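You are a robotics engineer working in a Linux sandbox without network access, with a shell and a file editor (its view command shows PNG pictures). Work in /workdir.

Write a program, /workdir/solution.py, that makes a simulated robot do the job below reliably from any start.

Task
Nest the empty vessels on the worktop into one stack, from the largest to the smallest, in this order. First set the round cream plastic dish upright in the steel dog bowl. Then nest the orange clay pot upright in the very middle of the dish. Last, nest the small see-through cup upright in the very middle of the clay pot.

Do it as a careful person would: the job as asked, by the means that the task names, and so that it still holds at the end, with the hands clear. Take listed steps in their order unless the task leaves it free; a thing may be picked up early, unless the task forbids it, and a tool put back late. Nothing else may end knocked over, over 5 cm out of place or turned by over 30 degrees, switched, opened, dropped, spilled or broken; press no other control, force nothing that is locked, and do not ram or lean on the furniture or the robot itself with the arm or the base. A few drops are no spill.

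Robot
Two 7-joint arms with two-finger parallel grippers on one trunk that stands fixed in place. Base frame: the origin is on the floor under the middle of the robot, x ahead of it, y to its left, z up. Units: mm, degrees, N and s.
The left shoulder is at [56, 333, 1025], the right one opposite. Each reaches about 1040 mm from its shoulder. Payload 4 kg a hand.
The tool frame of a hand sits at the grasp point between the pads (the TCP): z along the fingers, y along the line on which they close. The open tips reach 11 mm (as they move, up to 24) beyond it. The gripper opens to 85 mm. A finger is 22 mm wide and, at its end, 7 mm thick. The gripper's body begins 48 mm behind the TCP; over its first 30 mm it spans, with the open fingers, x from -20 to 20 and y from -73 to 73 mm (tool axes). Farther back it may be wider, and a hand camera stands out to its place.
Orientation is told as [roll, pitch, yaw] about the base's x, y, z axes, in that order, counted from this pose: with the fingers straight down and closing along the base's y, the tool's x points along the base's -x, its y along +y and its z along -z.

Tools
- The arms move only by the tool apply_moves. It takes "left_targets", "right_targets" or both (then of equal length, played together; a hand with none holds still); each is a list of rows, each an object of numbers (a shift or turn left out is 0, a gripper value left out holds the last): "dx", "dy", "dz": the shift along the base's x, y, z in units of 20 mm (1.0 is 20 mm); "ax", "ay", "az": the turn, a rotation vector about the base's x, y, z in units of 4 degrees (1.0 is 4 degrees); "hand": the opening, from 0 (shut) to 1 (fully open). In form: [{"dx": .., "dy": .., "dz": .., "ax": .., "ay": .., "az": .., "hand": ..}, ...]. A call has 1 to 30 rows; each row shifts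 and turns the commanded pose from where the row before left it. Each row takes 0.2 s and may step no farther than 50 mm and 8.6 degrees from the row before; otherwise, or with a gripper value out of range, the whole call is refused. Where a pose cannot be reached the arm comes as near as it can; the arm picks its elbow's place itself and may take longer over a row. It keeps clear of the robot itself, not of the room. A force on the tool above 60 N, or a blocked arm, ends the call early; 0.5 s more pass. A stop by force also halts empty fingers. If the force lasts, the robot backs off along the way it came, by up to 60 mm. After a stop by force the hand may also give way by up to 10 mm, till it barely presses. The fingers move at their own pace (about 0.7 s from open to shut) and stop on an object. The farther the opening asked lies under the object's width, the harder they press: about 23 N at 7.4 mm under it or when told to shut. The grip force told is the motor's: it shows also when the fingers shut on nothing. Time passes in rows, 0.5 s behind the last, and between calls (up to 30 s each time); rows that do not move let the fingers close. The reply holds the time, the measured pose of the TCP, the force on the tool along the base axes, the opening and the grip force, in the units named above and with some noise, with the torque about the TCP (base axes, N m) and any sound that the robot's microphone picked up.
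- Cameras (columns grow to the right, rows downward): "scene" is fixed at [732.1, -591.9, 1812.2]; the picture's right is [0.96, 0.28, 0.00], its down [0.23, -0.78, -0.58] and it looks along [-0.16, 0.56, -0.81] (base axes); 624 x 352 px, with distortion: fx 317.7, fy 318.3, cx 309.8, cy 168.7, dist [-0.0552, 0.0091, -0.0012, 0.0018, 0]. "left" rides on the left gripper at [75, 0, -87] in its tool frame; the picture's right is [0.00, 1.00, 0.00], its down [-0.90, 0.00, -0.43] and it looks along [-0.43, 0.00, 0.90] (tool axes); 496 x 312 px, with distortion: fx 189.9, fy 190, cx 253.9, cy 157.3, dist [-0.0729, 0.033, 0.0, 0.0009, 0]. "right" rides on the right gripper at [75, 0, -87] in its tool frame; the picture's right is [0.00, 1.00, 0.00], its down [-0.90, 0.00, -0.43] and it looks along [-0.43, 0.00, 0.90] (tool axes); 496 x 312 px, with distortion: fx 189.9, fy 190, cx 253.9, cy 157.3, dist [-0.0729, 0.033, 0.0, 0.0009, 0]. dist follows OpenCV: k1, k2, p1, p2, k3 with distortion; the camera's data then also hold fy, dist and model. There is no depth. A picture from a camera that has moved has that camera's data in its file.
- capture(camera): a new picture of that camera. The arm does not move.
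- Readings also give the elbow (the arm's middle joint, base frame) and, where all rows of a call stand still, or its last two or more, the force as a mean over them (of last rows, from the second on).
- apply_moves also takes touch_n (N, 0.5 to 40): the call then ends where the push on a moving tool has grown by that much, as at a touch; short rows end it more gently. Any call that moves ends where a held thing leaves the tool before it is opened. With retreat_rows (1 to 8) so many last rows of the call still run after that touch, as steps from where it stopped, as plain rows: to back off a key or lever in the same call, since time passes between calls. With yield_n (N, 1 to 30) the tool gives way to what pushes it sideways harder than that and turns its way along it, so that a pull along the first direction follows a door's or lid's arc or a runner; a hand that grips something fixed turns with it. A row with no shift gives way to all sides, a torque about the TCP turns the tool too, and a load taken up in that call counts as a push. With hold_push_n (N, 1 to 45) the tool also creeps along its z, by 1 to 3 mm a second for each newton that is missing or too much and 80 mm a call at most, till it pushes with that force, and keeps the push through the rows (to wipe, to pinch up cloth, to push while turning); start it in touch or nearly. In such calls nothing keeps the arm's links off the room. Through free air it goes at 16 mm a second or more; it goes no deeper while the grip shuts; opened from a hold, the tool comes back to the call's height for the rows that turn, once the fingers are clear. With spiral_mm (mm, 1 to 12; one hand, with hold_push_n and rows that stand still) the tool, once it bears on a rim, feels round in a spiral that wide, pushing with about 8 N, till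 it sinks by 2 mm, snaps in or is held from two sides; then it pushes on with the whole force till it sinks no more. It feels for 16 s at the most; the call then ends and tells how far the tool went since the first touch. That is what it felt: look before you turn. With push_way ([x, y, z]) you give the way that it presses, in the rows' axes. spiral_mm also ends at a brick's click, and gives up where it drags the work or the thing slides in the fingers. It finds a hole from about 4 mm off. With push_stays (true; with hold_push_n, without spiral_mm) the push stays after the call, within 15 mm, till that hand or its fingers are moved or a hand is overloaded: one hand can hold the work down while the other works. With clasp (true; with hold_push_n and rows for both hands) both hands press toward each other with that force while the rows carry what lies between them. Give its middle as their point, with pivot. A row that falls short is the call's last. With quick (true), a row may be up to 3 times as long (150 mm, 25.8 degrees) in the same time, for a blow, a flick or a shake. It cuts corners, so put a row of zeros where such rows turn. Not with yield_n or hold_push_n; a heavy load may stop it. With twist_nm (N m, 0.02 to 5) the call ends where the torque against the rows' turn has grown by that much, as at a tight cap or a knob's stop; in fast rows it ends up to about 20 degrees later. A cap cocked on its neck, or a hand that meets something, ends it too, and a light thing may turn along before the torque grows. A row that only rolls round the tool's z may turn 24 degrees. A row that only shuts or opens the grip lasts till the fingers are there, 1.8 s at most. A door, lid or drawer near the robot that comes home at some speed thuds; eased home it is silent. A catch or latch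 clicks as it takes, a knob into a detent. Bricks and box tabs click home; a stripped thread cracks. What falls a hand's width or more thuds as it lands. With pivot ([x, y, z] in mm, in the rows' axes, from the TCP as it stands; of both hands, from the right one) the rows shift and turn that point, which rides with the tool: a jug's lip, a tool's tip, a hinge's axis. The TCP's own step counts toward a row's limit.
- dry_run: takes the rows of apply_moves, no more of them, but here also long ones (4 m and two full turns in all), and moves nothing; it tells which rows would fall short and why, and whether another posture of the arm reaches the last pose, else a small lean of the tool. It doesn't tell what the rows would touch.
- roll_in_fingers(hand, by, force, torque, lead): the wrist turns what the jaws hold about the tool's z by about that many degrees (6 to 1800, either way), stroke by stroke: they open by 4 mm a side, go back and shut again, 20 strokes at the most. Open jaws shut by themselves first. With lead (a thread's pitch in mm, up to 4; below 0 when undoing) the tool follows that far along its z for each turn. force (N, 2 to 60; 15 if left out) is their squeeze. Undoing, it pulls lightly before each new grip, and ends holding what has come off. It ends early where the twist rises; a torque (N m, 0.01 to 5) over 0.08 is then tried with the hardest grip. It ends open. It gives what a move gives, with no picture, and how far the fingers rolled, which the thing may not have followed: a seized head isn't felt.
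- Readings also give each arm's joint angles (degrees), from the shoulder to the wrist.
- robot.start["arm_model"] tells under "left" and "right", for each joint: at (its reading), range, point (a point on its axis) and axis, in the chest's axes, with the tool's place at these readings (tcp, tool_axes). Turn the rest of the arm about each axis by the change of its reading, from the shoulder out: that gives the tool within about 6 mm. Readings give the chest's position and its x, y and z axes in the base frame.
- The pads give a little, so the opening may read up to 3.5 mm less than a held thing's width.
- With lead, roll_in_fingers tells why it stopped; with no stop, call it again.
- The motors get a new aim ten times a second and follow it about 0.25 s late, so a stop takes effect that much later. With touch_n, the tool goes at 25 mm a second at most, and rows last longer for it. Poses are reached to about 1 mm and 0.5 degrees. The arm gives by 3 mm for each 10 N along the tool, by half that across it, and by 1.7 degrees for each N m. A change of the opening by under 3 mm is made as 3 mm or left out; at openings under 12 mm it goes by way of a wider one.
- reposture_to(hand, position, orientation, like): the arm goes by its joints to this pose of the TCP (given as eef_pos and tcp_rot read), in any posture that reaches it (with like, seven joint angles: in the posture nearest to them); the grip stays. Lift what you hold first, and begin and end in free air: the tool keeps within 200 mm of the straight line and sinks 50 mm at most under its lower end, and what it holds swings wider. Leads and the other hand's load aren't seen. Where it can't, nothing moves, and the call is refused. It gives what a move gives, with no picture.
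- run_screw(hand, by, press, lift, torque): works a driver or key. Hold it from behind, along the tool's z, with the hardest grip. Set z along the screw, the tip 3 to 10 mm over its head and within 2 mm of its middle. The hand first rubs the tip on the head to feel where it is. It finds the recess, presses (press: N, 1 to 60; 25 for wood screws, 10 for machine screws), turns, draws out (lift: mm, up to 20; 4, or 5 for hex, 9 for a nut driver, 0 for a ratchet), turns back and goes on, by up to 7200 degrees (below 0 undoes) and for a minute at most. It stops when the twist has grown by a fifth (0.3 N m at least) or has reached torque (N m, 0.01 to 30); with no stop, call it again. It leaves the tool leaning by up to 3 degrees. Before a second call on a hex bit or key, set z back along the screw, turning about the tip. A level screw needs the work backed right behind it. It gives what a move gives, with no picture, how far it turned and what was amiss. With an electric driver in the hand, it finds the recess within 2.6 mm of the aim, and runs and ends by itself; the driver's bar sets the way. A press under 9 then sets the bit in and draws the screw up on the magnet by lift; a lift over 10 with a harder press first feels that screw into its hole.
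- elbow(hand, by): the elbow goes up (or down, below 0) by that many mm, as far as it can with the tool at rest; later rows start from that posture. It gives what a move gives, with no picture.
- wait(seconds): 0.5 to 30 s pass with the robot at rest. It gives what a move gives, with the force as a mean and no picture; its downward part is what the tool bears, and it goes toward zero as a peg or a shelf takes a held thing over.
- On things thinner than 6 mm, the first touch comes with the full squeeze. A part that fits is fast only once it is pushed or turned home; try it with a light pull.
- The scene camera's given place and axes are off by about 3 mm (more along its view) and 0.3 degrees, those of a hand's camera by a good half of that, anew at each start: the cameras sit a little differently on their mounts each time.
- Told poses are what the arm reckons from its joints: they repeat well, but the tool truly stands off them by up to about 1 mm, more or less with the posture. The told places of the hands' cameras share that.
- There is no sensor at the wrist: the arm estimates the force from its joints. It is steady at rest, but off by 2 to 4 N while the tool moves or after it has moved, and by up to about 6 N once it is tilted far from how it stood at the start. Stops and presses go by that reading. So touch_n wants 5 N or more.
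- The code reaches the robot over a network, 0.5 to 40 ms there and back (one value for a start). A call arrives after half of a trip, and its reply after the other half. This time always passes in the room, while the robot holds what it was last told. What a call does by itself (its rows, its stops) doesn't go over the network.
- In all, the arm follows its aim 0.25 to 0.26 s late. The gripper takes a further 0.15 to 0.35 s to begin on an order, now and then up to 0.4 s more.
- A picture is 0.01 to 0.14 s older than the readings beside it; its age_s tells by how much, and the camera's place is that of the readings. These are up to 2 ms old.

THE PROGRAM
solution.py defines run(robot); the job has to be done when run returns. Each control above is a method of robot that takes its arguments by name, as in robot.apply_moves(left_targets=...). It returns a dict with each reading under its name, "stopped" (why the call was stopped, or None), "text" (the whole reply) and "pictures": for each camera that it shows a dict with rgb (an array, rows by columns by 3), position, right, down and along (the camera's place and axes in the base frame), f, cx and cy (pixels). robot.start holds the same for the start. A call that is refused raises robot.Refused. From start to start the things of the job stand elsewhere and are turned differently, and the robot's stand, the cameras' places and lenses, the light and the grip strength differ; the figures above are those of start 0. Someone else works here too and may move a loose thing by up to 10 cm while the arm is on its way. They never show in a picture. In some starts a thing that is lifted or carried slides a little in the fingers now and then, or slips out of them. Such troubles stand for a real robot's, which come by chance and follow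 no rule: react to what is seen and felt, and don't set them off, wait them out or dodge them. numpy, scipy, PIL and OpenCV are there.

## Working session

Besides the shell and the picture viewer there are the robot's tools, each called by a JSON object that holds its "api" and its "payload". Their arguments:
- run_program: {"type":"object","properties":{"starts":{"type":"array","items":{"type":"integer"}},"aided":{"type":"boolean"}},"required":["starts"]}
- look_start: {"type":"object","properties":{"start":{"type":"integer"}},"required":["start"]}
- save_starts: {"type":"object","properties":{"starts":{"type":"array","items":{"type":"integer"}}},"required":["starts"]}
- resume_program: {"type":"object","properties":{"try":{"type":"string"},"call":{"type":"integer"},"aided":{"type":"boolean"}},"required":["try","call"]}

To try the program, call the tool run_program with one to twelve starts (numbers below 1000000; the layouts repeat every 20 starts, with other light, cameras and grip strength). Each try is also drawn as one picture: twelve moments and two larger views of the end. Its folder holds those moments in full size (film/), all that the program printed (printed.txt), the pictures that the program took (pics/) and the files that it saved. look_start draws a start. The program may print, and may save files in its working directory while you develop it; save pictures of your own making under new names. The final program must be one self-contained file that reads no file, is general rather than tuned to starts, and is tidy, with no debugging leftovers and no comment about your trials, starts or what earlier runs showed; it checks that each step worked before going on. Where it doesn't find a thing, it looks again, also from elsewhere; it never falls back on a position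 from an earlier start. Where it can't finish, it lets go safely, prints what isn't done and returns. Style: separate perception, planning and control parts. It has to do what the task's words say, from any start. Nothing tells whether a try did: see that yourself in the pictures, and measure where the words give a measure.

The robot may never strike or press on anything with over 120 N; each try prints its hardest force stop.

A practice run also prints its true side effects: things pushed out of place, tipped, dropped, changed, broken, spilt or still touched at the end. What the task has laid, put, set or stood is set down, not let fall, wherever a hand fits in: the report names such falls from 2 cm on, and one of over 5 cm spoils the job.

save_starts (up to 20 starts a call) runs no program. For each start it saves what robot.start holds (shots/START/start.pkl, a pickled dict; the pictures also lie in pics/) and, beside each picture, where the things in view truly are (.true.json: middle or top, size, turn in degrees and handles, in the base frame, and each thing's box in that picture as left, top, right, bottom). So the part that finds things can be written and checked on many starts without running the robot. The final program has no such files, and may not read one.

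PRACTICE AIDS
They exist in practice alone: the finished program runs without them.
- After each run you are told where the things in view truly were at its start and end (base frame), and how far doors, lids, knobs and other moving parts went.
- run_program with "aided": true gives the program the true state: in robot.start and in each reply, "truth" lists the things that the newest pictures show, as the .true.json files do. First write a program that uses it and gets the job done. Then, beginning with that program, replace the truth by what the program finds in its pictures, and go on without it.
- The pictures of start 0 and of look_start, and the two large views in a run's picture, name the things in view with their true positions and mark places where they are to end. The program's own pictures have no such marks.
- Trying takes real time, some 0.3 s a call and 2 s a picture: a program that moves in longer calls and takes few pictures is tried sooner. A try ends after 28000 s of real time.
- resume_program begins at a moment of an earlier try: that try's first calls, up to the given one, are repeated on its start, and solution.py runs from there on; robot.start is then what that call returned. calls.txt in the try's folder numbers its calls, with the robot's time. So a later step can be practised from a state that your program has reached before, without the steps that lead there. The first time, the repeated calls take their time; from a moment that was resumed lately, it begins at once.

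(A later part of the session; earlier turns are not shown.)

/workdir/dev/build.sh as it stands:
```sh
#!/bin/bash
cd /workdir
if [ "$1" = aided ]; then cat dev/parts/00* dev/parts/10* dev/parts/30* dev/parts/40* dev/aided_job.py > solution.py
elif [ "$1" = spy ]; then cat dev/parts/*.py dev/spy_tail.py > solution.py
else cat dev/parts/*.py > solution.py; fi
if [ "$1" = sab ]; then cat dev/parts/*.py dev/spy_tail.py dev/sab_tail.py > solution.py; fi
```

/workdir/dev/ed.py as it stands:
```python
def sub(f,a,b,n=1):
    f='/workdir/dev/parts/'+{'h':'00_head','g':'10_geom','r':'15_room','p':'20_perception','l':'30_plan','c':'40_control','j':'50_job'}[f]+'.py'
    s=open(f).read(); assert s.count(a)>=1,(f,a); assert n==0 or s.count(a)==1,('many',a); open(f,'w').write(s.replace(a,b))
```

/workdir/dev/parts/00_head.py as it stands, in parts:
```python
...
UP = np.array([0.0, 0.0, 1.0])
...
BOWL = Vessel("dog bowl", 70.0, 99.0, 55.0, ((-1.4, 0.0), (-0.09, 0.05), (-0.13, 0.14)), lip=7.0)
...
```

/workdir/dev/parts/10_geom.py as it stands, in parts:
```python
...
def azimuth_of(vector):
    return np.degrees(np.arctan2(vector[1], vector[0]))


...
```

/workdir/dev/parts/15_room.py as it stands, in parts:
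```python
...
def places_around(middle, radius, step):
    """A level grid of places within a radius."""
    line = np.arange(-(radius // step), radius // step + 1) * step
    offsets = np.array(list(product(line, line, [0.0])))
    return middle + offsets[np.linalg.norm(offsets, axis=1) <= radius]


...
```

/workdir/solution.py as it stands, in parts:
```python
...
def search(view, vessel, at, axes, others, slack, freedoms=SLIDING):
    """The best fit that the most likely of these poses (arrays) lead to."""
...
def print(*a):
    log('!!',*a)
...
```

```bash
cd /workdir/dev/parts && cat 30_plan*
```

```text
# ----------------------------------------------------------------------------------------------
# Planning
# ----------------------------------------------------------------------------------------------

LEAST_GAP = 5.0          # no plan comes nearer than this to anything
EASY_GAP = 22.0          # plans that keep this much room count as equally safe
APPROACH = 45.0          # the last two stretches into a grasp, along the fingers, are this long
LIFT = 24.0              # vessels are carried this high over the worktop
HOVER = 20.0             # room between a carried vessel's foot and the rims below it
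LOW = 20.0               # the last look before setting down is taken from this height
SLIDE = 16.0             # a vessel may have slid down this far in the fingers and still be held
BETWEEN_HANDS = (560.0, 0.0)  # a place that both hands reach with ease
OFF_MIDDLE = {DISH: 12.0, POT: 2.6, CUP: 3.5}  # how far a vessel may stand off the middle of the one below


def other_hand(hand):
    return "left" if hand == "right" else "right"


def parking(hand, swung=0.0):
    """Where a hand waits, off the worktop; it may be swung on about its shoulder."""
    azimuth, distance, height = (8 + swung, 280, 1280) if hand == "left" else (-62 - swung, 340, 1170)
    return Pose(SHOULDER[hand] * [1, 1, 0] + distance * heading(azimuth) + height * UP, leaning(azimuth, 8))


def gate(hand, tool):
    """A pose in free air, high and toward the shoulder, from which a straight way leads to `tool`."""
    wrist = tool.backed(WRIST_TO_TCP).at - SHOULDER[hand]
    level = np.hypot(wrist[0], wrist[1])
    inward = -unit(wrist * [1, 1, 0]) * max(level - 430, 0)
    return tool.shifted(inward + UP * max(WORKTOP_Z + 230 - tool.at[2], 0))


def postures(hand, at, axes):
    """The elbow-up joint angles for tool poses (arrays), and a strain for each: 0 where the pose is
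    comfortable, growing toward the joints' ends, the parked hand and the wall, infinite out of reach."""
    wrist_at = at - WRIST_TO_TCP * axes[..., 2]
    reach = wrist_at - SHOULDER[hand]
    span, level = np.linalg.norm(reach, axis=-1), np.hypot(reach[..., 0], reach[..., 1])
    swing = np.arctan2(reach[..., 1], reach[..., 0])
    bend = np.arccos(np.clip((span ** 2 - UPPER_ARM ** 2 - FOREARM ** 2) / (2 * UPPER_ARM * FOREARM), -1, 1))
    pitch = np.arctan2(level, reach[..., 2]) - np.arctan2(FOREARM * np.sin(bend), UPPER_ARM + FOREARM * np.cos(bend))
    forearm = Rotation.from_euler("ZY", np.stack([swing, pitch + bend], -1).reshape(-1, 2)).as_matrix()
    wrist = np.swapaxes(forearm.reshape(axes.shape), -1, -2) @ axes * [-1, -1, 1]
    twist = np.arctan2(wrist[..., 1, 2], wrist[..., 0, 2])
    flex = np.arccos(np.clip(wrist[..., 2, 2], -1, 1))
    roll = np.arctan2(wrist[..., 2, 1], -wrist[..., 2, 0])
    side = 1 if hand == "left" else -1
    joints = np.degrees(np.stack([-side * swing, pitch, 0 * swing, bend, side * twist, flex, side * roll], -1))
    parked = parking(other_hand(hand)).at
    to_parked = np.minimum(*(np.linalg.norm((point - parked)[..., :2], axis=-1) for point in (at, wrist_at)))
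    strain = np.maximum((300 - to_parked) / 110, 0)
    if hand == "left":  # fingers that point away from the side wall bring the elbow toward it
        strain = np.maximum(strain, (-axes[..., 1, 2] - 0.55) / 0.25)
    for joint, easy, end in ((1, 12, -12), (3, 42, 16), (3, 120, 138), (5, 30, 12), (5, 100, 112)):
        strain = np.maximum(strain, (joints[..., joint] - easy) / (end - easy))
    for joint, easy, end in ((4, 70, 140), (6, 115, 160)):
        strain = np.maximum(strain, (np.abs(joints[..., joint]) - easy) / (end - easy))
    return joints, np.where(strain < 1, strain, np.inf)


def strain_along(hand, way):
    """The worst strain on a way of close poses; infinite if a joint would have to jump."""
    joints, strain = postures(hand, *arrays(way))
    return strain.max() if np.abs(np.diff(joints, axis=0)).max(initial=0) < 90 else np.inf


def crowding(gap):
    """A cost that is 0 with ample room, 1 at the least gap allowed and infinite below it."""
    return np.where(gap < LEAST_GAP, np.inf, np.maximum(EASY_GAP - gap, 0) / (EASY_GAP - LEAST_GAP))


def entry_ways(at, axes):
    """The straight ways into tool poses (arrays), with the steps along the first axis."""
    steps = np.array([at - back * axes[..., 2] for back in np.linspace(0, 2 * APPROACH, 7)])
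    return steps, alike(axes, steps)


def entry_gap(room, vessel, at, axes, opening):
    return room.gap(*entry_ways(at, axes), hand_balls(opening), vessel).min(axis=0)


def plan_look(room, target, distance):
    """A hand and its pose from which the camera looks down on a point, as steeply as may be; None if
    neither gets there."""
    ray = rotation([0, -10, 0]) @ UP
    options = []
    for hand, azimuth, lean in product(SHOULDER, range(0, 360, 15), (0, 12, 24, 36)):
        axes = leaning(azimuth, lean + 10)
        tool = Pose(target - axes @ (distance * ray + CAMERA_IN_TOOL), axes)
        cost = strain_along(hand, [gate(hand, tool), tool]) ** 2 + (lean / 12) ** 2 + room.dislike(axes)
        if np.isfinite(cost):
            options.append((cost + crowding(room.gap(tool.at, axes, hand_balls(FULL_OPENING), None) - 25), hand, tool))
    cost, hand, tool = min(options, key=lambda option: option[0], default=(np.inf, None, None))
    return (hand, tool) if np.isfinite(cost) else None


@dataclass(frozen=True)
class Grasp:
    """A way to hold a vessel: the tool in the vessel's frame, the openings to come with, to hold with
    and to let go with, the widths that a good hold reads, and how much it is disliked."""
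    tool: Pose
    loose: float
    tight: float
    release: float
    widths: tuple
    cost: float


def rim_pinches(vessel, slope, depth, slants, loose):
    """One finger inside and one outside the wall, with the pads flat on it."""
    grasps = []
    for azimuth, slant, flip in product(range(0, 360, 12), slants, (1, -1)):
        out, along = heading(azimuth), heading(azimuth + 90)
        normal = rotation(slope * along) @ out
        down = np.cross(along, normal)
        fingers = rotation(slant * normal) @ down
        tips = out * (vessel.radius - WALL_THICKNESS / 2) + UP * vessel.height + down * depth / 2
        tips += fingers * depth / 2 / np.cos(np.radians(slant))
        axes = np.column_stack([np.cross(flip * normal, fingers), flip * normal, fingers])
        tool = Pose(tips, axes).backed(tip_reach(WALL_THICKNESS))
        camera_below = max(0.0, -axes[2, 0])
        grasps.append(Grasp(tool, loose, 0.0, 14.0, (1.2, 14.0), (slant / 36) ** 2 + 3 * camera_below))
    return grasps


def inside_grips(vessel, leans):
    """Both finger tips spread against the inside of the wall, so that nothing stands out round it."""
    grasps, depth, width = [], 16.0, 29.0
    for azimuth, lean in product(range(0, 360, 12), leans):
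        tool = Pose(UP * (vessel.height - depth), leaning(azimuth, lean)).backed(tip_reach(width))
        grasps.append(Grasp(tool, 13.0, width + 9, 13.0, (width - 4, width + 12), (lean / 20) ** 2))
    return grasps


def outside_grips(vessel, leans):
    """Both fingers round the body of a slim vessel, from its side."""
    grasps, height = [], 32.0
    width = 2 * vessel.radius_at(height + 8)
    for azimuth, lean, roll in product(range(0, 360, 12), leans, (0, 180)):
        tool = Pose(UP * height, leaning(azimuth, lean, roll)).backed(tip_reach(width) - 8)
        grasps.append(Grasp(tool, FULL_OPENING, 0.0, FULL_OPENING, (width - 16, width + 8), -1.0))
    return grasps


def grasps_for(vessel, tilt, in_bowl, nesting):
    tipped = tilt > TIPPED
    slants = range(-48, 49, 12) if tipped else range(-36, 37, 12)
    loose = 16.0 if in_bowl and not tipped else 26.0
    grasps = []
    if vessel.is_slim and tipped:
        grasps += outside_grips(vessel, range(72 if vessel is POT else 24, 133, 12))
    if tilt > UPSIDE_DOWN:
        return grasps
    if vessel is CUP:
        return grasps + inside_grips(CUP, range(0, 19 if in_bowl or nesting else 37, 6))
    return grasps + rim_pinches(vessel, 20 if vessel is DISH else 0, 16, slants, loose)


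@dataclass(frozen=True)
class Transfer:
    """Taking a vessel with one hand, giving it a `turn` (a rotation vector) on its way and setting it
    down with a `tilt` at `rest`, which may be on the floor of the vessel `below`."""
    vessel: Vessel
    hand: str
    grasp: Grasp
    turn: np.ndarray
    tilt: float
    rest: np.ndarray
    below: Vessel = None


def hover_over(room, vessel, place):
    """The point over a place of the vessel's foot from which it is free to go sideways."""
    if apart(place, room.vessels[BOWL].at) < BOWL.radius:
        return np.append(place[:2], max(room.stack_top(vessel) + HOVER, place[2] + LOW))
    return place + LIFT * UP


def carry_ways(vessel, start, goal):
    """Ways of a vessel from one pose to another, the lowest and straightest first. They keep the
    height of either end for as far from it as the bowl would be in the way."""
    ahead, vector = on_worktop(goal.at) - on_worktop(start.at), turn_between(start.axes, goal.axes)
    parts = np.linspace(0, 1, 2 + int(np.linalg.norm(ahead) / 16))[:, None]
    aside = np.sin(np.pi * parts) * np.cross(UP, unit(ahead))
    for height, detour in product((0, 55, 90, 130), (0, 50, -50, 110, -110)):
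        places = on_worktop(start.at) + parts * ahead + detour * aside + (LIFT + height) * UP
        for end in (start.at, goal.at):
            beyond = np.linalg.norm((places - end)[:, :2], axis=1) - BOWL.radius - vessel.radius - 10
            places[:, 2] = np.maximum(places[:, 2], end[2] - np.maximum(beyond, 0))
        way = [Pose(at, axes) for at, axes in zip(places, rotation(parts * vector) @ start.axes)]
        yield between([start] + way + [goal], 20, 7)


def plan_carry(room, transfer, hold, start, goal, thrift=0.0):
    """The tool's poses that carry a vessel clear of all else, or None. `hold` is the tool in the
    vessel's frame; `thrift` is the share of the usual room that it may do without."""
    vessel = transfer.vessel
    body, hand = vessel_balls(vessel), hand_balls(transfer.grasp.widths[1])
    for way in carry_ways(vessel, start, goal):
        tools = [pose @ hold for pose in way]
        if room.inland(arrays(way)[0]).min() < min(*room.inland(np.array([start.at, goal.at])), 60) - 5:
            continue
        if np.isfinite(strain_along(transfer.hand, tools)):
            gaps = np.minimum(room.gap(*arrays(way), body, vessel), room.gap(*arrays(tools), hand, vessel))
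            usual = min(gaps[0], gaps[-1], SLIDE)
            if gaps.min() >= usual - max(3, thrift * usual):
                return tools
    return None


def carry_ends(room, transfer):
    """The poses of the vessel after it is lifted and before it is lowered."""
    pose = room.vessels[transfer.vessel]
    start = Pose(hover_over(room, transfer.vessel, pose.at), pose.axes)
    goal = Pose(hover_over(room, transfer.vessel, transfer.rest), pose.axes)
    return start, goal.turned(transfer.turn).tilted_to(transfer.tilt)


def can_lift(room, vessel):
    pose = room.vessels[vessel]
    gaps = room.vessel_gap(vessel, *arrays([pose.shifted(height * UP) for height in range(0, 81, 20)]))
    return gaps.min() >= min(gaps[0], LEAST_GAP) - 3


def turns_to(pose, tilt, yaws):
    """Rotations that give a pose this tilt and then one of these yaws, and the yaw of each."""
    toward = [pose.turned(20 * heading(way)) for way in range(0, 360, 45)] if pose.tilt > UPSIDE_DOWN else [pose]
    tilting = np.array([start.tilted_to(tilt).axes @ pose.axes.T for start in toward])
    return (rotation(yaws[:, None] * UP)[:, None] @ tilting).reshape(-1, 3, 3), np.repeat(yaws, len(tilting))


def plan_transfer(room, vessel, place, below=None, tilt=0.0):
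    """The best way to take a vessel and set it down at a place with this tilt, or None."""
    pose = room.vessels[vessel]
    grasps = grasps_for(vessel, pose.tilt, room.is_in_bowl(vessel), below is not None)
    if not grasps:
        return None
    rest = place + vessel.overhang(tilt) * UP
    at, axes = arrays([pose @ grasp.tool for grasp in grasps])
    costs = np.array([grasp.cost for grasp in grasps]) + room.dislike(axes)
    for opening in {grasp.loose for grasp in grasps}:
        these = np.array([grasp.loose == opening for grasp in grasps])
        costs[these] += 2 * crowding(entry_gap(room, vessel, at[these], axes[these], opening))
    stays = apart(pose.at, rest) < 20 and pose.tilt < TIPPED
    turns, yaws = turns_to(pose, tilt, np.zeros(1) if stays else np.arange(-180, 180, 15))
    offsets, turned = (turns[:, None] @ (at - pose.at)[..., None])[..., 0], turns[:, None] @ axes
    costs = costs + crowding(worktop_gap(rest + offsets, turned, hand_balls(0))) + np.abs(yaws)[:, None] / 200
    stops = np.array([rest + offsets, hover_over(room, vessel, rest) + 12 * UP + offsets])
    options = []
    for hand in SHOULDER:
        take = postures(hand, *entry_ways(at, axes))[1].max(axis=0)
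        put = postures(hand, stops, alike(turned, stops))[1].max(axis=0)
        total = costs + take ** 2 + 1.5 * put ** 2
        options += [(total[i, k], hand, k, i) for i, k in zip(*np.nonzero(np.isfinite(total)))]
    for _, hand, k, i in sorted(options)[:400:1 + min(len(options) // 50, 7)]:
        transfer = Transfer(vessel, hand, grasps[k], turn_between(np.eye(3), turns[i]), tilt, rest, below)
        leaves = below or entry_gap(room, vessel, rest + offsets[i, k], turned[i, k], grasps[k].release) > LEAST_GAP
        if leaves and plan_carry(room, transfer, grasps[k].tool, *carry_ends(room, transfer)):
            return transfer
    return None


def plan_nesting(room, vessel, below):
    return plan_transfer(room, vessel, room.floor_of(below), below)


def plan_setting_aside(room, vessel, wanted=lambda place: True):
    """A transfer to the nearest free place that is `wanted`, or None."""
    places = room.free_places(vessel, room.vessels[vessel].at)[::2] if can_lift(room, vessel) else []
    for place in islice(filter(wanted, places), 12):
        transfer = plan_transfer(room, vessel, place)
        if transfer:
            return transfer
    return None


def plan_laying(room, vessel):
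    """A transfer that lays a fallen vessel on its side where it can be stood up from, or None."""
    places = room.free_places(vessel, BETWEEN_HANDS)[:36:3] if vessel.is_slim and can_lift(room, vessel) else []
    for place in places:
        transfer = plan_transfer(room, vessel, place, tilt=vessel.lying_tilt)
        if transfer:
            laid = Pose(transfer.rest, carry_ends(room, transfer)[1].axes)
            if plan_transfer(room.with_vessel_at(vessel, laid), vessel, place):
                return transfer
    return None


def hooks(vessel):
    """Tool poses, in the vessel's frame, whose shut fingers just touch the inside of its wall at +x."""
    found, balls, radii = [], hand_balls(0)[:20], np.arange(20.0, vessel.radius)
    for azimuth, lean, roll in product(range(120, 241, 20), (15, 25, 35, 45), range(0, 360, 30)):
        tool = Pose(UP * (vessel.height - 17), leaning(azimuth, lean, roll)).backed(tip_reach(0))
        points = tool.points(balls[:, :3]) + radii[:, None, None] * heading(0)
        gaps = (distance_to_vessel(vessel, points) - balls[:, 3]).min(axis=1)
        found.append(tool.shifted(radii[np.argmax(gaps < 0)] * heading(0)))
    return found


@dataclass(frozen=True)
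class Drag:
    """Drawing a vessel over the worktop by `shift` with shut fingers in it. They go in and come out
    at `entry`, in the vessel's frame, which is short of its wall by the play."""
    vessel: Vessel
    hand: str
    entry: Pose
    shift: np.ndarray

    PLAY = 9.0


def plan_drag(room, vessel):
    """The best way to draw a standing vessel out to where it can be lifted, or None."""
    pose, lengths, goals = room.vessels[vessel], np.arange(0.0, 171, 10), []
    for azimuth in range(0, 360, 6):
        places = pose.at + lengths[:, None] * heading(azimuth)
        gaps = room.lifting_gaps(vessel, places)
        passable = np.minimum.accumulate(gaps[:, 0]) >= min(gaps[0, 0], LEAST_GAP) - 2
        passable &= (room.inland(places) > vessel.radius + 20) & (lengths > 20)
        costs = np.where(passable, 3 * crowding(gaps.min(axis=1)) + lengths / 200, np.inf)
        if np.isfinite(costs.min()):
            goals.append((costs.min(), azimuth, lengths[costs.argmin()]))
    offsets, axes = arrays(hooks(vessel))
    drag, least = None, np.inf
    for cost, azimuth, length in sorted(goals)[:12]:
        spin, out = rotation(azimuth * UP), heading(azimuth)
        entries, spun = pose.at + offsets @ spin.T - Drag.PLAY * out, spin @ axes
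        pull = [entries + along * out for along in np.linspace(0, length + Drag.PLAY, 6)]
        stops = np.vstack([entry_ways(entries, spun)[0], pull, entry_ways(entries + length * out, spun)[0]])
        tight = crowding(room.gap(stops, alike(spun, stops), hand_balls(0), vessel).min(axis=0))
        awkward = 2 * (1 + spun[:, 2, 2]) + np.maximum(-spun[:, 2, 0], 0) + room.dislike(spun)
        for hand in SHOULDER:
            strain = postures(hand, stops, alike(spun, stops))[1].max(axis=0)
            total = cost + 3 * tight + awkward + strain ** 2
            k = total.argmin()
            if total[k] < least:
                drag, least = Drag(vessel, hand, pose.inverse() @ Pose(entries[k], spun[k]), length * out), total[k]
    return drag


def plan_own_move(room, vessel, below):
    """The nesting of a vessel, or else a move that brings it to where it can be nested from."""
    pose = room.vessels[vessel]
    standing = pose.tilt < TIPPED

    def handy(place):
        elsewhere = not standing or apart(place, pose.at) > 50
        return elsewhere and plan_nesting(room.with_vessel_at(vessel, Pose.upright(place)), vessel, below)

    if not standing:
        return (pose.tilt < UPSIDE_DOWN and plan_setting_aside(room, vessel, handy)) or plan_laying(room, vessel)
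    step = can_lift(room, vessel) and plan_nesting(room, vessel, below)
    return step or plan_setting_aside(room, vessel, handy) or (not room.is_in_bowl(vessel) and plan_drag(room, vessel))


def plan_clearing(room, vessel):
    """The setting aside of the nearest later vessel that may be in the way of this one."""
    at = room.vessels[vessel].at
    for other in sorted(STACK[STACK.index(vessel) + 1:], key=lambda later: apart(room.vessels[later].at, at)):
        if apart(room.vessels[other].at, at) < 260:
            step = plan_setting_aside(room, other, lambda place: apart(place, at) > 300)
            if step:
                return step
    return None


def plan_step(room, stack, vessel):
    """The next step toward having a vessel in its place in the stack, or None. Tight plans come last."""
    for allowance in (0.0, 3.0, 6.0):
        eased = replace(room, allowance=allowance)
        if vessel in stack[:-1]:
            step = plan_setting_aside(eased, stack[-1])
        elif vessel in stack:
            step = plan_nesting(eased, vessel, stack[-2])
        else:
            step = plan_own_move(eased, vessel, stack[-1]) or plan_clearing(eased, vessel)
        if step:
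            return step
    return None


def faults(room, stack, leeway):
    """The stacked vessels that stand off the middle or were not set down, and the next one to stack."""
    found = []
    for below, vessel in zip(stack, stack[1:]):
        allowed = OFF_MIDDLE[vessel] * leeway * (1 if vessel is stack[-1] else 1.35)
        if vessel in room.fallen or apart(room.vessels[vessel].at, room.vessels[below].at) > allowed:
            found.append(vessel)
    return found + list(STACK[len(stack):][:1])
```

```bash
cd /workdir/dev/parts && cat 40_control* 50_job*
```

```text
# ----------------------------------------------------------------------------------------------
# Control
# ----------------------------------------------------------------------------------------------

class Setback(Exception):
    """A step did not go as planned; the job looks again and plans anew."""


class Arms:
    """Moves the hands and keeps their newest readings."""

    def __init__(self, robot):
        self.robot = robot
        self.readings = robot.start
        self.mounts = {hand: (0.0, np.zeros(3)) for hand in SHOULDER}

    def pose(self, hand):
        turn = Rotation.from_euler("xyz", self.readings[hand + "_tcp_rot"], degrees=True)
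        return Pose(np.array(self.readings[hand + "_eef_pos"], float), turn.as_matrix() @ FINGERS_DOWN)

    def width(self, hand):
        return float(self.readings[hand + "_width"])

    def felt_a_loss(self):
        """Whether the last move was stopped because a held thing left the fingers."""
        return "left the tool" in (self.readings.get("stopped") or "")

    def view(self, camera):
        """A new view. With open fingers, it also tells better where a hand's camera sits."""
        picture = self.robot.capture(camera=camera)["pictures"][camera]
        if camera not in SHOULDER:
            return View(picture)
        tool, opening = self.pose(camera), self.width(camera)
        if opening > FULL_OPENING - 5:
            clarity, error = mount_error(View(picture), tool, opening)
            if clarity > max(self.mounts[camera][0], LIKELY):
                self.mounts[camera] = clarity, error
        return View(picture, [tool.points(hull) for hull in finger_hulls(opening)], self.mounts[camera][1])

    def _play(self, hand, rows, **limits):
        try:
            self.readings = self.robot.apply_moves(**{hand + "_targets": rows}, **limits)
        except self.robot.Refused as refusal:
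            raise Setback(f"a move of the {hand} hand was refused: {refusal}") from refusal
        return self.readings["stopped"]

    def follow(self, hand, poses, step=30.0, touch=None):
        """Go straight from pose to pose. Returns why the move was stopped, or None."""
        way = between([self.pose(hand)] + list(poses), step, 7.0)
        rows = []
        for start, end in zip(way, way[1:]):
            values = np.append((end.at - start.at) / 20, turn_between(start.axes, end.axes) / 4)
            rows.append(dict(zip(("dx", "dy", "dz", "ax", "ay", "az"), map(float, values))))
        for first in range(0, len(rows), 30):
            stopped = self._play(hand, rows[first:first + 30], **({"touch_n": touch} if touch else {}))
            if stopped:
                return stopped
        return None

    def miss(self, hand, pose):
        """How far the tool is from a pose, with a degree counting as 2 mm."""
        now = self.pose(hand)
        return max(np.linalg.norm(now.at - pose.at), 2 * np.linalg.norm(turn_between(now.axes, pose.axes)))

    def move(self, hand, poses, step=30.0, touch=None, within=4.0):
        """Like follow, but it has to arrive."""
        stopped = self.follow(hand, poses, step, touch)
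        for _ in range(2):
            if not stopped and self.miss(hand, poses[-1]) > within:
                stopped = self.follow(hand, poses[-1:], step, touch)
        if stopped or self.miss(hand, poses[-1]) > within + 3:
            raise Setback(f"the {hand} hand did not arrive: {stopped or 'it fell short'}")

    def shift(self, hand, by, **manner):
        self.move(hand, [self.pose(hand).shifted(by)], **manner)

    def raise_elbow(self, hand):
        """Bring up an elbow that stands out to the side, where it could swing against the wall."""
        _, pitch, swivel, *_ = self.readings[hand + "_joint angles"]
        if abs(np.sin(np.radians(pitch)) * np.sin(np.radians(swivel))) > 0.2:
            with suppress(self.robot.Refused):
                self.readings = self.robot.elbow(hand=hand, by=80)

    def swing(self, hand, pose):
        """Go through free air into the elbow-up posture for a pose."""
        self.raise_elbow(hand)
        joints = postures(hand, pose.at, pose.axes)[0]
        angles = Rotation.from_matrix(pose.axes @ FINGERS_DOWN).as_euler("xyz", degrees=True)
        try:
            self.readings = self.robot.reposture_to(
                hand=hand, position=pose.at.tolist(), orientation=angles.tolist(), like=joints.tolist())
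        except self.robot.Refused as refusal:
            raise Setback(f"the {hand} arm found no way: {refusal}") from refusal
        if self.readings["stopped"] or self.miss(hand, pose) > 10:
            raise Setback(f"the {hand} arm was held up: {self.readings['stopped']}")

    def rise(self, hand):
        """Go straight up and inward into free air."""
        way_out = gate(hand, self.pose(hand))
        if self.miss(hand, way_out) > 15:
            self.raise_elbow(hand)
            self.follow(hand, [way_out])

    def park(self, hand):
        if self.miss(hand, parking(hand)) > 20:
            self.rise(hand)
            self.swing(hand, parking(hand))

    def come_over(self, hand, pose):
        """Park the other hand and bring this one to the gate of a pose, with its camera measured in."""
        self.park(other_hand(hand))
        self.rise(hand)
        self.swing(hand, gate(hand, pose))
        if self.mounts[hand][0] < SURE:
            self.set_opening(hand, FULL_OPENING)
            self.view(hand)

    def set_opening(self, hand, opening):
        if abs(opening - self.width(hand)) > 1:
            self._play(hand, [{"hand": opening / FULL_OPENING}] * 2)


# ----------------------------------------------------------------------------------------------
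# The job
# ----------------------------------------------------------------------------------------------

ROUNDS = 24


class Scout:
    """Looks at the worktop, from the scene camera and with the hands, and keeps the room up to date."""

    def __init__(self, arms):
        self.arms = arms
        self.room = Room(np.array([750.0, 270.0, WORKTOP_Z]))
        self.knows_corner = False
        self.looks = []       # the tool axes of this round's looks and grasps
        self.doubted = set()  # vessels that were not where the scene camera seemed to show them

    def view_of_scene(self):
        """The fixed camera's view, with the arms out of its way."""
        for hand in SHOULDER:
            self.arms.park(hand)
        scene = self.arms.view("scene")
        if np.linalg.norm(scene.eye - parking("right").backed(WRIST_TO_TCP).at) < 280:
            with suppress(Setback):
                self.arms.swing("right", parking("right", swung=40))
                scene = self.arms.view("scene")
            self.arms.park("right")
        return scene

    def view_from_above(self, target, distance):
        look = plan_look(self.room, target, distance)
        if look is None:
            raise Setback("no hand gets its camera over the place")
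        hand, tool = look
        self.looks.append(tool.axes)
        self.arms.come_over(hand, tool)
        self.arms.set_opening(hand, FULL_OPENING)
        self.arms.move(hand, [tool])
        return self.arms.view(hand)

    def views_of_worktop(self, guess):
        """Views from high up, one after the other: over a guess, if any, then all along the worktop."""
        targets = [np.array([x, y, WORKTOP_Z]) for x, y in product((660, 460), (130, -70, -270))]
        for target in ([] if guess is None else [guess.at]) + targets:
            with suppress(Setback):
                yield self.view_from_above(on_worktop(target), 340)

    def note(self, view, measured, watched=()):
        """Measure some vessels anew and watch whether others have been moved, as far as they are in
        sight. Returns those that ought to show and do not."""
        missing = []
        for vessel in (*measured, *watched):
            pose = self.room.vessels[vessel]
            sight = share_in_sight(view, vessel, pose, self.room.besides(vessel))
            if sight > 0.3:
                fit = track(view, self.room, vessel)
                steep = unit(view.eye - pose.at - vessel.height * UP)[2] > 0.5
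                moved = apart(fit.pose.at, pose.at) > 16
                if fit.likeness < (LIKELY if moved else STILL_THERE if pose.tilt < TIPPED else STILL_HELD):
                    missing.append(vessel)
                elif moved or (vessel in measured and steep and fit.likeness * sight > 0.26):
                    self.room.vessels[vessel] = fit.pose
        return missing

    def find_corner(self, scene):
        for view in chain([scene], self.views_of_worktop(None)):
            corner = find_corner(view, self.room.corner, 300)
            if corner is not None:
                self.room.corner, self.knows_corner = corner, True
                return
        raise Setback("the corner with the iron's cord does not show")

    def sightings(self, vessel, scene, over_bowl, guess):
        """The best fits of a vessel in one view after the other."""
        if vessel not in self.doubted:
            fit = find_on_worktop(scene, self.room, vessel)
            guess = guess or fit.pose
            yield fit
        self.doubted.discard(vessel)
        if over_bowl:
            yield find_astray_in_bowl(over_bowl, self.room, vessel)
        for view in self.views_of_worktop(guess):
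            yield find_on_worktop(view, self.room, vessel)

    def find(self, vessel, scene, over_bowl=None):
        """Seek a vessel all over the worktop and in the bowl."""
        known = self.room.vessels.pop(vessel, None)
        for fit in self.sightings(vessel, scene, over_bowl, known):
            if fit.likeness > LIKELY:
                agrees = known and apart(known.at, fit.pose.at) < 20 and known.axis @ fit.pose.axis > 0.9
                self.room.vessels[vessel] = known if agrees else fit.pose
                return
        raise Setback(f"the {vessel.name} is nowhere to be seen")

    def confirm(self, vessel, view, others=()):
        """Measure a vessel, and others with it, in a view from above that has to show it."""
        if vessel in self.note(view, [vessel, *others]):
            del self.room.vessels[vessel]
            self.doubted.add(vessel)
            raise Setback(f"the {vessel.name} is not where it seemed to be")

    def inspect_stack(self, view):
        """The vessels that stand in the bowl in their order."""
        stack = [BOWL]
        for vessel in STACK[1:]:
            fit = find_nested(view, self.room, vessel, stack[-1])
            if fit.likeness < LIKELY:
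                break
            self.room.vessels[vessel] = fit.pose
            stack.append(vessel)
        return stack

    def survey(self):
        """Find all the vessels. Returns those that are stacked, from the bowl up."""
        self.looks.clear()
        scene = self.view_of_scene()
        if not self.knows_corner:
            self.find_corner(scene)
        self.find(BOWL, scene)
        over_bowl = self.view_from_above(self.room.vessels[BOWL].at + BOWL.height * UP, 230)
        self.confirm(BOWL, over_bowl)
        stack = self.inspect_stack(over_bowl)
        seen_from_afar = search_around(scene, BOWL, self.room.vessels[BOWL], {}, 28)
        if seen_from_afar.likeness > LIKELY:
            scene.eye += self.room.vessels[BOWL].at - seen_from_afar.pose.at
        for vessel in (POT, CUP, DISH):
            if vessel not in stack:
                self.find(vessel, scene, over_bowl)
        return stack

    def look_closely(self, vessel):
        """Measure a vessel and what is around it from above, before a step is planned for it."""
        view = self.view_from_above(vessel.middle(self.room.vessels[vessel]), 270)
        corner = find_corner(view, self.room.corner, 30)
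        if corner is not None:
            self.room.corner = corner
        self.confirm(vessel, view, [other for other in self.room.besides(vessel) if not self.room.is_in_bowl(other)])


class Handler:
    """Carries out one planned step with one hand, looking before it acts and after."""

    def __init__(self, scout, step):
        self.scout, self.arms, self.room, self.step = scout, scout.arms, scout.room, step
        self.hand, self.vessel = step.hand, step.vessel
        self.hold = None  # the tool in the vessel's frame while the hand holds it

    @property
    def pose(self):
        return self.arms.pose(self.hand) @ self.hold.inverse() if self.hold else self.room.vessels[self.vessel]

    def has_lost_it(self):
        """Whether the readings tell that the vessel has slipped out of the fingers."""
        return self.arms.width(self.hand) < self.step.grasp.widths[0] or self.arms.felt_a_loss()

    def look(self, *measure):
        """Follow up the vessels in the hand's view, and measure the held one and those named, but for the
        bowl, which is too wide for so near a view. Returns those that ought to show and do not."""
        view = self.arms.view(self.hand)
        if self.hold:
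            self.room.vessels[self.vessel] = self.pose
            fit = track_held(view, self.room, self.vessel)
            if self.has_lost_it() or (fit.likeness < STILL_HELD and fit.pose.tilt < TIPPED):
                raise Setback(f"the {self.vessel.name} is not where the hand should hold it")
            if fit.likeness > STILL_HELD:
                self.room.vessels[self.vessel] = fit.pose
                self.hold = fit.pose.inverse() @ self.arms.pose(self.hand)
        free = [vessel for vessel in STACK if not (self.hold and vessel is self.vessel)]
        measured = [vessel for vessel in free if vessel in measure and vessel is not BOWL]
        return self.scout.note(view, measured, [vessel for vessel in free if vessel not in measured])

    def reach_in(self, entry, opening):
        """Bring the fingers to a pose in the vessel's frame, following the vessel on the way."""
        planned = self.pose
        self.scout.looks.append((planned @ entry).axes)
        self.arms.come_over(self.hand, (planned @ entry).backed(2 * APPROACH))
        self.arms.set_opening(self.hand, opening)
        self.arms.move(self.hand, [(planned @ entry).backed(2 * APPROACH)])
        self.look(self.vessel)
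        for _ in range(3):
            aimed, tool = self.pose, self.pose @ entry
            if apart(planned.at, aimed.at) > 20 or entry_gap(self.room, self.vessel, tool.at, tool.axes, opening) < -4:
                raise Setback(f"the {self.vessel.name} or something near it has been moved")
            self.arms.move(self.hand, [tool.backed(APPROACH)])
            if self.vessel not in self.look(self.vessel) and apart(aimed.at, self.pose.at) < 5:
                break
        else:
            raise Setback(f"the {self.vessel.name} does not show where it was")
        aimed = self.pose
        self.arms.move(self.hand, [aimed @ entry], touch=8)
        self.look(self.vessel)
        if apart(aimed.at, self.pose.at) > 8:
            raise Setback(f"the {self.vessel.name} is not at the fingers")

    def back_out(self):
        self.arms.follow(self.hand, [self.arms.pose(self.hand).backed(2 * APPROACH)])

    def drag(self):
        shift = self.step.shift
        try:
            self.reach_in(self.step.entry, 0)
            self.arms.shift(self.hand, shift + Drag.PLAY * unit(shift), step=10)
            self.room.vessels[self.vessel] = self.pose.shifted(shift)
            self.arms.shift(self.hand, -Drag.PLAY * unit(shift), step=10)
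        finally:
            self.back_out()

    def grip(self):
        grasp = self.step.grasp
        self.arms.set_opening(self.hand, grasp.tight)
        if not grasp.widths[0] <= self.arms.width(self.hand) <= grasp.widths[1]:
            self.arms.set_opening(self.hand, grasp.release)
            raise Setback(f"the fingers missed the wall of the {self.vessel.name}")
        self.hold = self.pose.inverse() @ self.arms.pose(self.hand)
        self.room.fallen.add(self.vessel)

    def let_go(self, height):
        """Open the fingers; the vessel is taken to stand at this height."""
        self.room.vessels[self.vessel], self.hold = Pose.upright(np.append(self.pose.at[:2], height)), None
        self.arms.set_opening(self.hand, self.step.grasp.release)

    def move_foot(self, place, **manner):
        self.arms.shift(self.hand, place - self.pose.at, **manner)

    def lift(self):
        self.look()
        self.move_foot(hover_over(self.room, self.vessel, self.pose.at), step=8)
        self.look()

    def carry(self, places, turn=(0.0, 0.0, 0.0)):
        """Bring the vessel over the first of these places that there is a way to."""
        for thrift, place in product((0.0, 0.35, 0.6), places):
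            goal = carry_ends(self.room, replace(self.step, rest=place, turn=turn))[1]
            way = plan_carry(self.room, self.step, self.hold, self.pose, goal, thrift)
            if way:
                self.arms.move(self.hand, way, step=20)
                return
        raise Setback(f"there is no free way for the {self.vessel.name}")

    def line_up(self, below):
        """Hover over the very middle of the vessel below."""
        for _ in range(3):
            if below in self.look(below):
                raise Setback(f"the {below.name} does not show under the {self.vessel.name}")
            floor = self.room.floor_of(below)
            if apart(self.pose.at, floor) < 15:
                self.move_foot(hover_over(self.room, self.vessel, floor), within=1)
                return
            self.carry([floor])
        raise Setback(f"the {below.name} does not stay under the {self.vessel.name}")

    def sink(self, height):
        """Go down till the vessel bears on something or is at this height."""
        self.arms.follow(self.hand, [self.arms.pose(self.hand).shifted((height - self.pose.at[2]) * UP)], 3, 6)

    def set_down(self, height):
        """Lower the vessel till it bears on what lies at this height, and let it go."""
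        for _ in range(2):
            if self.pose.at[2] > height + 2.5 and not self.has_lost_it():
                self.sink(height)
        if self.pose.at[2] > height + SLIDE:
            raise Setback(f"the {self.vessel.name} caught on something on its way down")
        self.let_go(height)
        self.room.fallen.discard(self.vessel)

    def lower_into(self, below):
        floor = self.room.floor_of(below)
        self.move_foot(floor + LOW * UP, touch=8, within=1.5)
        if below not in self.look(below) and apart(self.room.floor_of(below), floor) < 5:
            floor = self.room.floor_of(below)
        self.move_foot(np.append(floor[:2], self.pose.at[2]), within=1)
        self.set_down(floor[2])

    def centre(self, below):
        """See where the vessel has settled, and set it over by as much as it stands off the middle."""
        for _ in range(3):
            missing = self.look(self.vessel, below)
            floor = self.room.floor_of(below)
            off = floor - self.pose.at
            if {self.vessel, below} & set(missing) or not 0.6 * OFF_MIDDLE[self.vessel] < np.linalg.norm(off) < 20:
                return
            too_high = self.arms.pose(self.hand).at[2] - (self.pose @ self.step.grasp.tool).at[2]
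            if too_high > 3:
                self.arms.shift(self.hand, -too_high * UP, touch=8)
            self.grip()
            for by in (5 * UP, off):
                self.arms.shift(self.hand, by, step=3, within=1)
            self.set_down(floor[2])

    def put_down_safely(self):
        """After a setback, stand what the hand still holds on the nearest free place of the worktop."""
        try:
            self.lift()
            self.carry(self.room.free_places(self.vessel, self.pose.at)[:30])
            self.set_down(WORKTOP_Z)
        except Setback:
            if not self.has_lost_it():
                self.sink(WORKTOP_Z)
            self.let_go(WORKTOP_Z)

    def transfer(self):
        step = self.step
        try:
            self.reach_in(step.grasp.tool, step.grasp.loose)
            self.grip()
            if step.below is None:
                self.lift()
                self.carry([step.rest], step.turn)
                self.set_down(step.rest[2])
                return
            if apart(self.pose.at, step.rest) > 20:
                self.lift()
                self.carry([step.rest], step.turn)
                self.line_up(step.below)
            self.lower_into(step.below)
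            if self.vessel is POT:
                self.centre(step.below)
        finally:
            if self.hold:
                self.put_down_safely()
            self.back_out()


def work_on(scout, stack, amiss):
    """Do one step for the first of these vessels that a step can be planned for."""
    for vessel in amiss:
        if vessel not in stack:
            scout.look_closely(vessel)
        step = plan_step(scout.room, stack, vessel)
        if isinstance(step, Drag):
            Handler(scout, step).drag()
        elif step:
            Handler(scout, step).transfer()
        if step:
            return
    raise Setback(f"no way to get at the {amiss[-1].name} is found")


def run(robot):
    arms = Arms(robot)
    scout = Scout(arms)
    room, amiss = scout.room, STACK[1:]
    for number in range(ROUNDS + 1):
        try:
            stack = scout.survey()
            amiss = faults(room, stack, leeway=max(1, 2 * number / ROUNDS))
            if not amiss or number == ROUNDS:
                break
            work_on(scout, stack, amiss)
            room.failed.clear()
        except Setback as setback:
            print(f"Looking again: {setback}.")
            room.failed += scout.looks
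    for hand in SHOULDER:
        with suppress(Setback):
            arms.park(hand)
    if amiss:
        print(f"Not done: the {amiss[0].name} and what goes into it are not nested as asked.")
    else:
        print("The stack is complete.")
```

```bash
cd /workdir && cat dev/sab_tail.py | head -70; cat dev/summ.py | head -50; awk 'length>120{print FILENAME": "FNR": "length}' dev/parts/*.py; python3 -m pyflakes --version; python3 -m pylint --version; python3 -m flake8 --version
```

```text
# ---- dev only: let go of each vessel once in mid-carry, to practise recovery
_move=Arms.move; DONE=set(); RNG=[]
def _sab_move(self,hand,poses,step=30.0,touch=None,within=4.0):
    f=_sys._getframe(1)
    if f.f_code.co_name=='carry':
        H=f.f_locals['self']
        if not RNG: RNG.append(np.random.default_rng(int(abs(self.robot.start['left_joint angles'][0]*10+self.robot.start['right_eef_pos'][1]*100))))
        if H.vessel not in DONE and H.step.below and H.vessel in SAB:
            DONE.add(H.vessel); k=max(3,int(len(poses)*RNG[0].uniform(LO,1.0)))
            way=between([self.pose(hand)]+list(poses[:k]),20,7.0); rows=[]
            for a,b in zip(way,way[1:]): rows.append(dict(zip(("dx","dy","dz","ax","ay","az"),map(float,np.append((b.at-a.at)/20,turn_between(a.axes,b.axes)/4)))))
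            rows[max(0,len(rows)-3)]['hand']=H.step.grasp.loose/85
            for i in range(0,len(rows),30): self._play(hand,rows[i:i+30])
            self.set_opening(hand,H.step.grasp.tight)
            log('!! SABOTAGE',H.vessel.name,'height %.0f'%(H.pose.at[2]-910),'from bowl %.0f'%apart(H.pose.at,H.room.vessels[BOWL].at))
            raise Setback('slip')
    return _move(self,hand,poses,step,touch,within)
Arms.move=_sab_move
SAB=(DISH,POT,CUP); LO=0.2; ROUNDS=20
import sys,glob,re,os,ast,numpy as np,collections
for d in sorted(glob.glob('/workdir/runs/'+sys.argv[1]+'_start*'),key=lambda d:int(d.split('start')[1])):
    if not os.path.exists(d+'/log.txt'): continue
    L=open(d+'/log.txt').read().split('\n'); T={}; steps=[]; low={}; notes=collections.Counter(); mounts=''
    for l in L:
        m=re.match(r'\s+\* (.+?) (\[.*?\]) tilt (\S+) (\[.*\])',l)
        if m: T[m[1]]=(np.array(ast.literal_eval(m[2])),float(m[3]))
        if l.startswith('== '): w=l.split(); steps.append(('d' if w[1]=='DRAG' else {'dish':'D','clay':'P','cup':'C'}[w[2]]+('a' if l.endswith('None') else ''))+('l' if ' left' in l else 'r'))
        if re.match(r'\s+t\S+ centre appl',l) and re.search(r' w (\S+)',l) and steps and not l.rstrip().endswith('x'):
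            pass
        if l.startswith('++'): steps[-1]+='+'
        if l.startswith('!!') and 'complete' not in l: steps.append('!'); notes[l[3:130].replace('Looking again: ','')]+=1
        m=re.match(r'\s+(track_held) (.+?) (\d\.\d\d)',l)
        if m: low[m[2][-3:]]=min(low.get(m[2][-3:],1),float(m[3]))
        if l.startswith('MOUNTS'): mounts=' '.join(re.findall(r"\((\d\.\d+),",l))
    N=[float(m[1]) for l in L for m in [re.match(r'\s+find_nested .+? (\d\.\d\d)',l)] if m]
    print(d.split('start')[1],L[-2],' '.join(steps[:20]),'| held',*low.values(),'nest %.2f|%.2f'%(max([x for x in N if x<.42],default=0),min([x for x in N if x>=.42],default=1)),'cal',mounts,'elb',max([int(m) for l in L for m in re.findall(r' E(\d+)',l)],default=0),'off',*[round(float(np.hypot(*(T[a][0]-T[b][0])[:2])),1) for a,b in (('soaking dish','dog bowl'),('clay pot','soaking dish'),('dosing cup','clay pot')) if a in T and b in T])
    for n,c in notes.items(): print('      ',c,n)
dev/parts/20_perception.py: 278: 121
python3.13: No module named pyflakes
python3.13: No module named pylint
python3.13: No module named flake8
```

```bash
cd /workdir && cp -r dev/parts dev/parts_v3 && dev/build.sh final && cat > dev/unused.py <<'E'
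import ast,collections,re
src=open('/workdir/solution.py').read(); t=ast.parse(src)
loads=collections.Counter(n.id for n in ast.walk(t) if isinstance(n,ast.Name) and isinstance(n.ctx,ast.Load))
attrs=collections.Counter(n.attr for n in ast.walk(t) if isinstance(n,ast.Attribute) and isinstance(n.ctx,ast.Load))
for n in t.body:
    if isinstance(n,(ast.Import,ast.ImportFrom)):
        for a in n.names:
            if not loads[a.asname or a.name]: print('import',a.name)
    elif isinstance(n,ast.Assign):
        for x in ast.walk(n):
            if isinstance(x,ast.Name) and isinstance(x.ctx,ast.Store) and not loads[x.id]: print('const',x.id)
    elif isinstance(n,(ast.FunctionDef,ast.ClassDef)):
        if not loads[n.name]: print('def',n.name)
        if isinstance(n,ast.ClassDef):
            for m in n.body:
                if isinstance(m,ast.FunctionDef) and not m.name.startswith('__') and not attrs[m.name]: print('method',n.name,m.name)
                if isinstance(m,ast.AnnAssign) and not attrs[m.target.id]: print('field',n.name,m.target.id)
for f in ast.walk(t):
    if isinstance(f,ast.FunctionDef):
        L={n.id for n in ast.walk(f) if isinstance(n,ast.Name) and isinstance(n.ctx,ast.Load)}
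        for n in ast.walk(f):
            if isinstance(n,ast.Name) and isinstance(n.ctx,ast.Store) and n.id not in L and n.id!='_': print('local',f.name,n.id)
            if isinstance(n,ast.arg) and n.arg not in L and n.arg not in('self','place'): print('arg',f.name,n.arg)
for i,l in enumerate(src.split('\n'),1):
    if len(l)>120: print('long',i)
    if re.search(r'\b(start \d|run \d|trial|debug|TODO|truth|aided)\b',l,re.I): print('word',i,l)
E
python3 dev/unused.py; cat dev/ed.py
```

```text
def azimuth_of
def run
long 638
def sub(f,a,b,n=1):
    f='/workdir/dev/parts/'+{'h':'00_head','g':'10_geom','r':'15_room','p':'20_perception','l':'30_plan','c':'40_control','j':'50_job'}[f]+'.py'
    s=open(f).read(); assert s.count(a)>=1,(f,a); assert n==0 or s.count(a)==1,('many',a); open(f,'w').write(s.replace(a,b))
```

```bash
cd /workdir/dev && python3 - <<'E'
from ed import sub
sub('g','''def azimuth_of(vector):
    return np.degrees(np.arctan2(vector[1], vector[0]))


''','')
sub('p','''    spread = BOWL.radius - vessel.foot_radius
    middles = np.vstack([places_around(room.vessels[BOWL].at + height * UP, spread, 9) for height in range(35, 114, 13)])
''','''    bowl_at, spread = room.vessels[BOWL].at, BOWL.radius - vessel.foot_radius
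    middles = np.vstack([places_around(bowl_at + height * UP, spread, 9) for height in range(35, 114, 13)])
''')
sub('l','''    """Both fingers round the body of a slim vessel, from its side."""''','''    """Both fingers round the body of a slim vessel, from its side. This is the firmest hold on one that has
    tipped over, so its cost is the lowest."""''')
sub('r','''        return clear & (np.linalg.norm(places - self.vessels[BOWL].at, axis=-1) > BOWL.foot_radius + vessel.foot_radius)''',
'''        from_bowl = np.linalg.norm(places - self.vessels[BOWL].at, axis=-1)
        return clear & (from_bowl > BOWL.foot_radius + vessel.foot_radius)''')
E
grep -n azimuth_of *.py | head; cat spy_tail.py | head -60
```

```text
# ---- dev only: logging wrapper
import pickle, time, builtins, sys as _sys
def log(*a):
    with open('log.txt','a') as f: builtins.print(*a,file=f)
def print(*a):
    log('!!',*a)
NAMES={BOWL:'dog bowl',DISH:'soaking dish',POT:'clay pot',CUP:'dosing cup'}
def _where():
    f=_sys._getframe(2); names=[]
    while f:
        n=f.f_code.co_name
        if n in ('survey','inspect_stack','look_closely','find','find_corner','reach_in','grip','carry','line_up','lower_into','put_down_safely','sink','lift','centre','come_over','drag','back_out'): names.append(n)
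        f=f.f_back
    return names[0] if names else ''
class Spy:
    def __init__(s,robot):
        s.r=robot; s.start=robot.start; s.Refused=robot.Refused; s.T={}; s.n=0; s.last=robot.start; s.eat(robot.start)
    def eat(s,r):
        if 'time' in r: s.last=r
        for t in r.get('truth',[]):
            if t['name'] in NAMES.values():
                o=s.T.get(t['name'])
                if not o or np.abs(np.array(o['centre'])-t['centre']).max()>1.5 or abs(o['tilt']-t['tilt'])>1: log('      *',t['name'],[int(v) for v in t['centre']],'tilt',t['tilt'],t['foot_top_z'])
                s.T[t['name']]=t
    def __getattr__(s,name):
        def f(**kw):
            r=getattr(s.r,name)(**kw); w=_where()
            if name=='capture':
                pickle.dump(dict(pic=r['pictures'][kw['camera']],cam=kw['camera'],tag=w,truth={**s.T,**{t['name']:t for t in r.get('truth',[])}},mounts=dict(SC[0].arms.mounts),room=(SC[0].room.corner,{v.name:(p.at,p.axes) for v,p in SC[0].room.vessels.items()}),readings={k:v for k,v in s.last.items() if k not in('pictures','truth','arm_model')}),open('snap_%03d_%s_%s.pkl'%(s.n,kw['camera'],w),'wb')); log('  snap',s.n,kw['camera'],w); s.n+=1
            elif name!='dry_run':
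                h=kw.get('hand') or ('left' if 'left_targets' in kw else 'right')
                log('  t%.1f'%r['time'],w,name[:4],h[0],np.round(r[h+'_eef_pos']).astype(int),'F',r[h+'_force'],'w',r[h+'_width'],'E%.0f'%r['left_elbow'][1] if h=='left' else '',(r['stopped'] or '')[:70],{k:v for k,v in r.items() if 'short' in k or 'sound' in k or 'hear' in k} or '')
            for l in r.get('text','').split('\n'):
                if 'leant' in l: log('!! LEANT',l)
            s.eat(r); return r
        return f
SC=[]
def _wrap(name):
    g=globals()[name]
    def f(view,room,vessel,*a):
        was=room.vessels.get(vessel); r=g(view,room,vessel,*a)
        if r.pose is not None: log('      ',name,vessel.name,'%.2f'%r.likeness,r.pose.at.round(1),'tilt %.0f'%r.pose.tilt,'d %.1f'%apart(was.at,r.pose.at) if was else '')
        return r
    globals()[name]=f
for _n in ('track','track_held','find_nested','find_on_worktop','find_astray_in_bowl'): _wrap(_n)
_hinit=Handler.__init__
def _init(self,scout,step):
    _hinit(self,scout,step)
    if isinstance(step,Drag): log('== DRAG',step.vessel.name,step.hand,step.shift.round(),'corner',scout.room.corner)
    else: log('== MOVE',step.vessel.name,step.hand,'lean %.0f'%(180-(self.pose@step.grasp.tool).tilt),'turn',np.round(step.turn),'open',step.grasp.loose,self.pose.at.round(),'->',step.rest.round(),step.below and step.below.name)
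Handler.__init__=_init
_grip=Handler.grip
def _grip2(self):
    if _sys._getframe(1).f_code.co_name=='centre': log('++ regrip',(self.room.floor_of(self.step.below)-self.pose.at).round(1))
    _grip(self)
Handler.grip=_grip2
_sinit=Scout.__init__
def _init2(self,arms): _sinit(self,arms); SC.append(self)
```

```bash
cd /workdir && sed -i 's/^SAB=(DISH,POT,CUP); LO=0.2/SAB=(POT,CUP); LO=0.2/' dev/sab_tail.py && dev/build.sh sab && python3 -c "import ast;ast.parse(open('solution.py').read())" && tail -1 solution.py
```

```text
SAB=(POT,CUP); LO=0.2; ROUNDS=20
```

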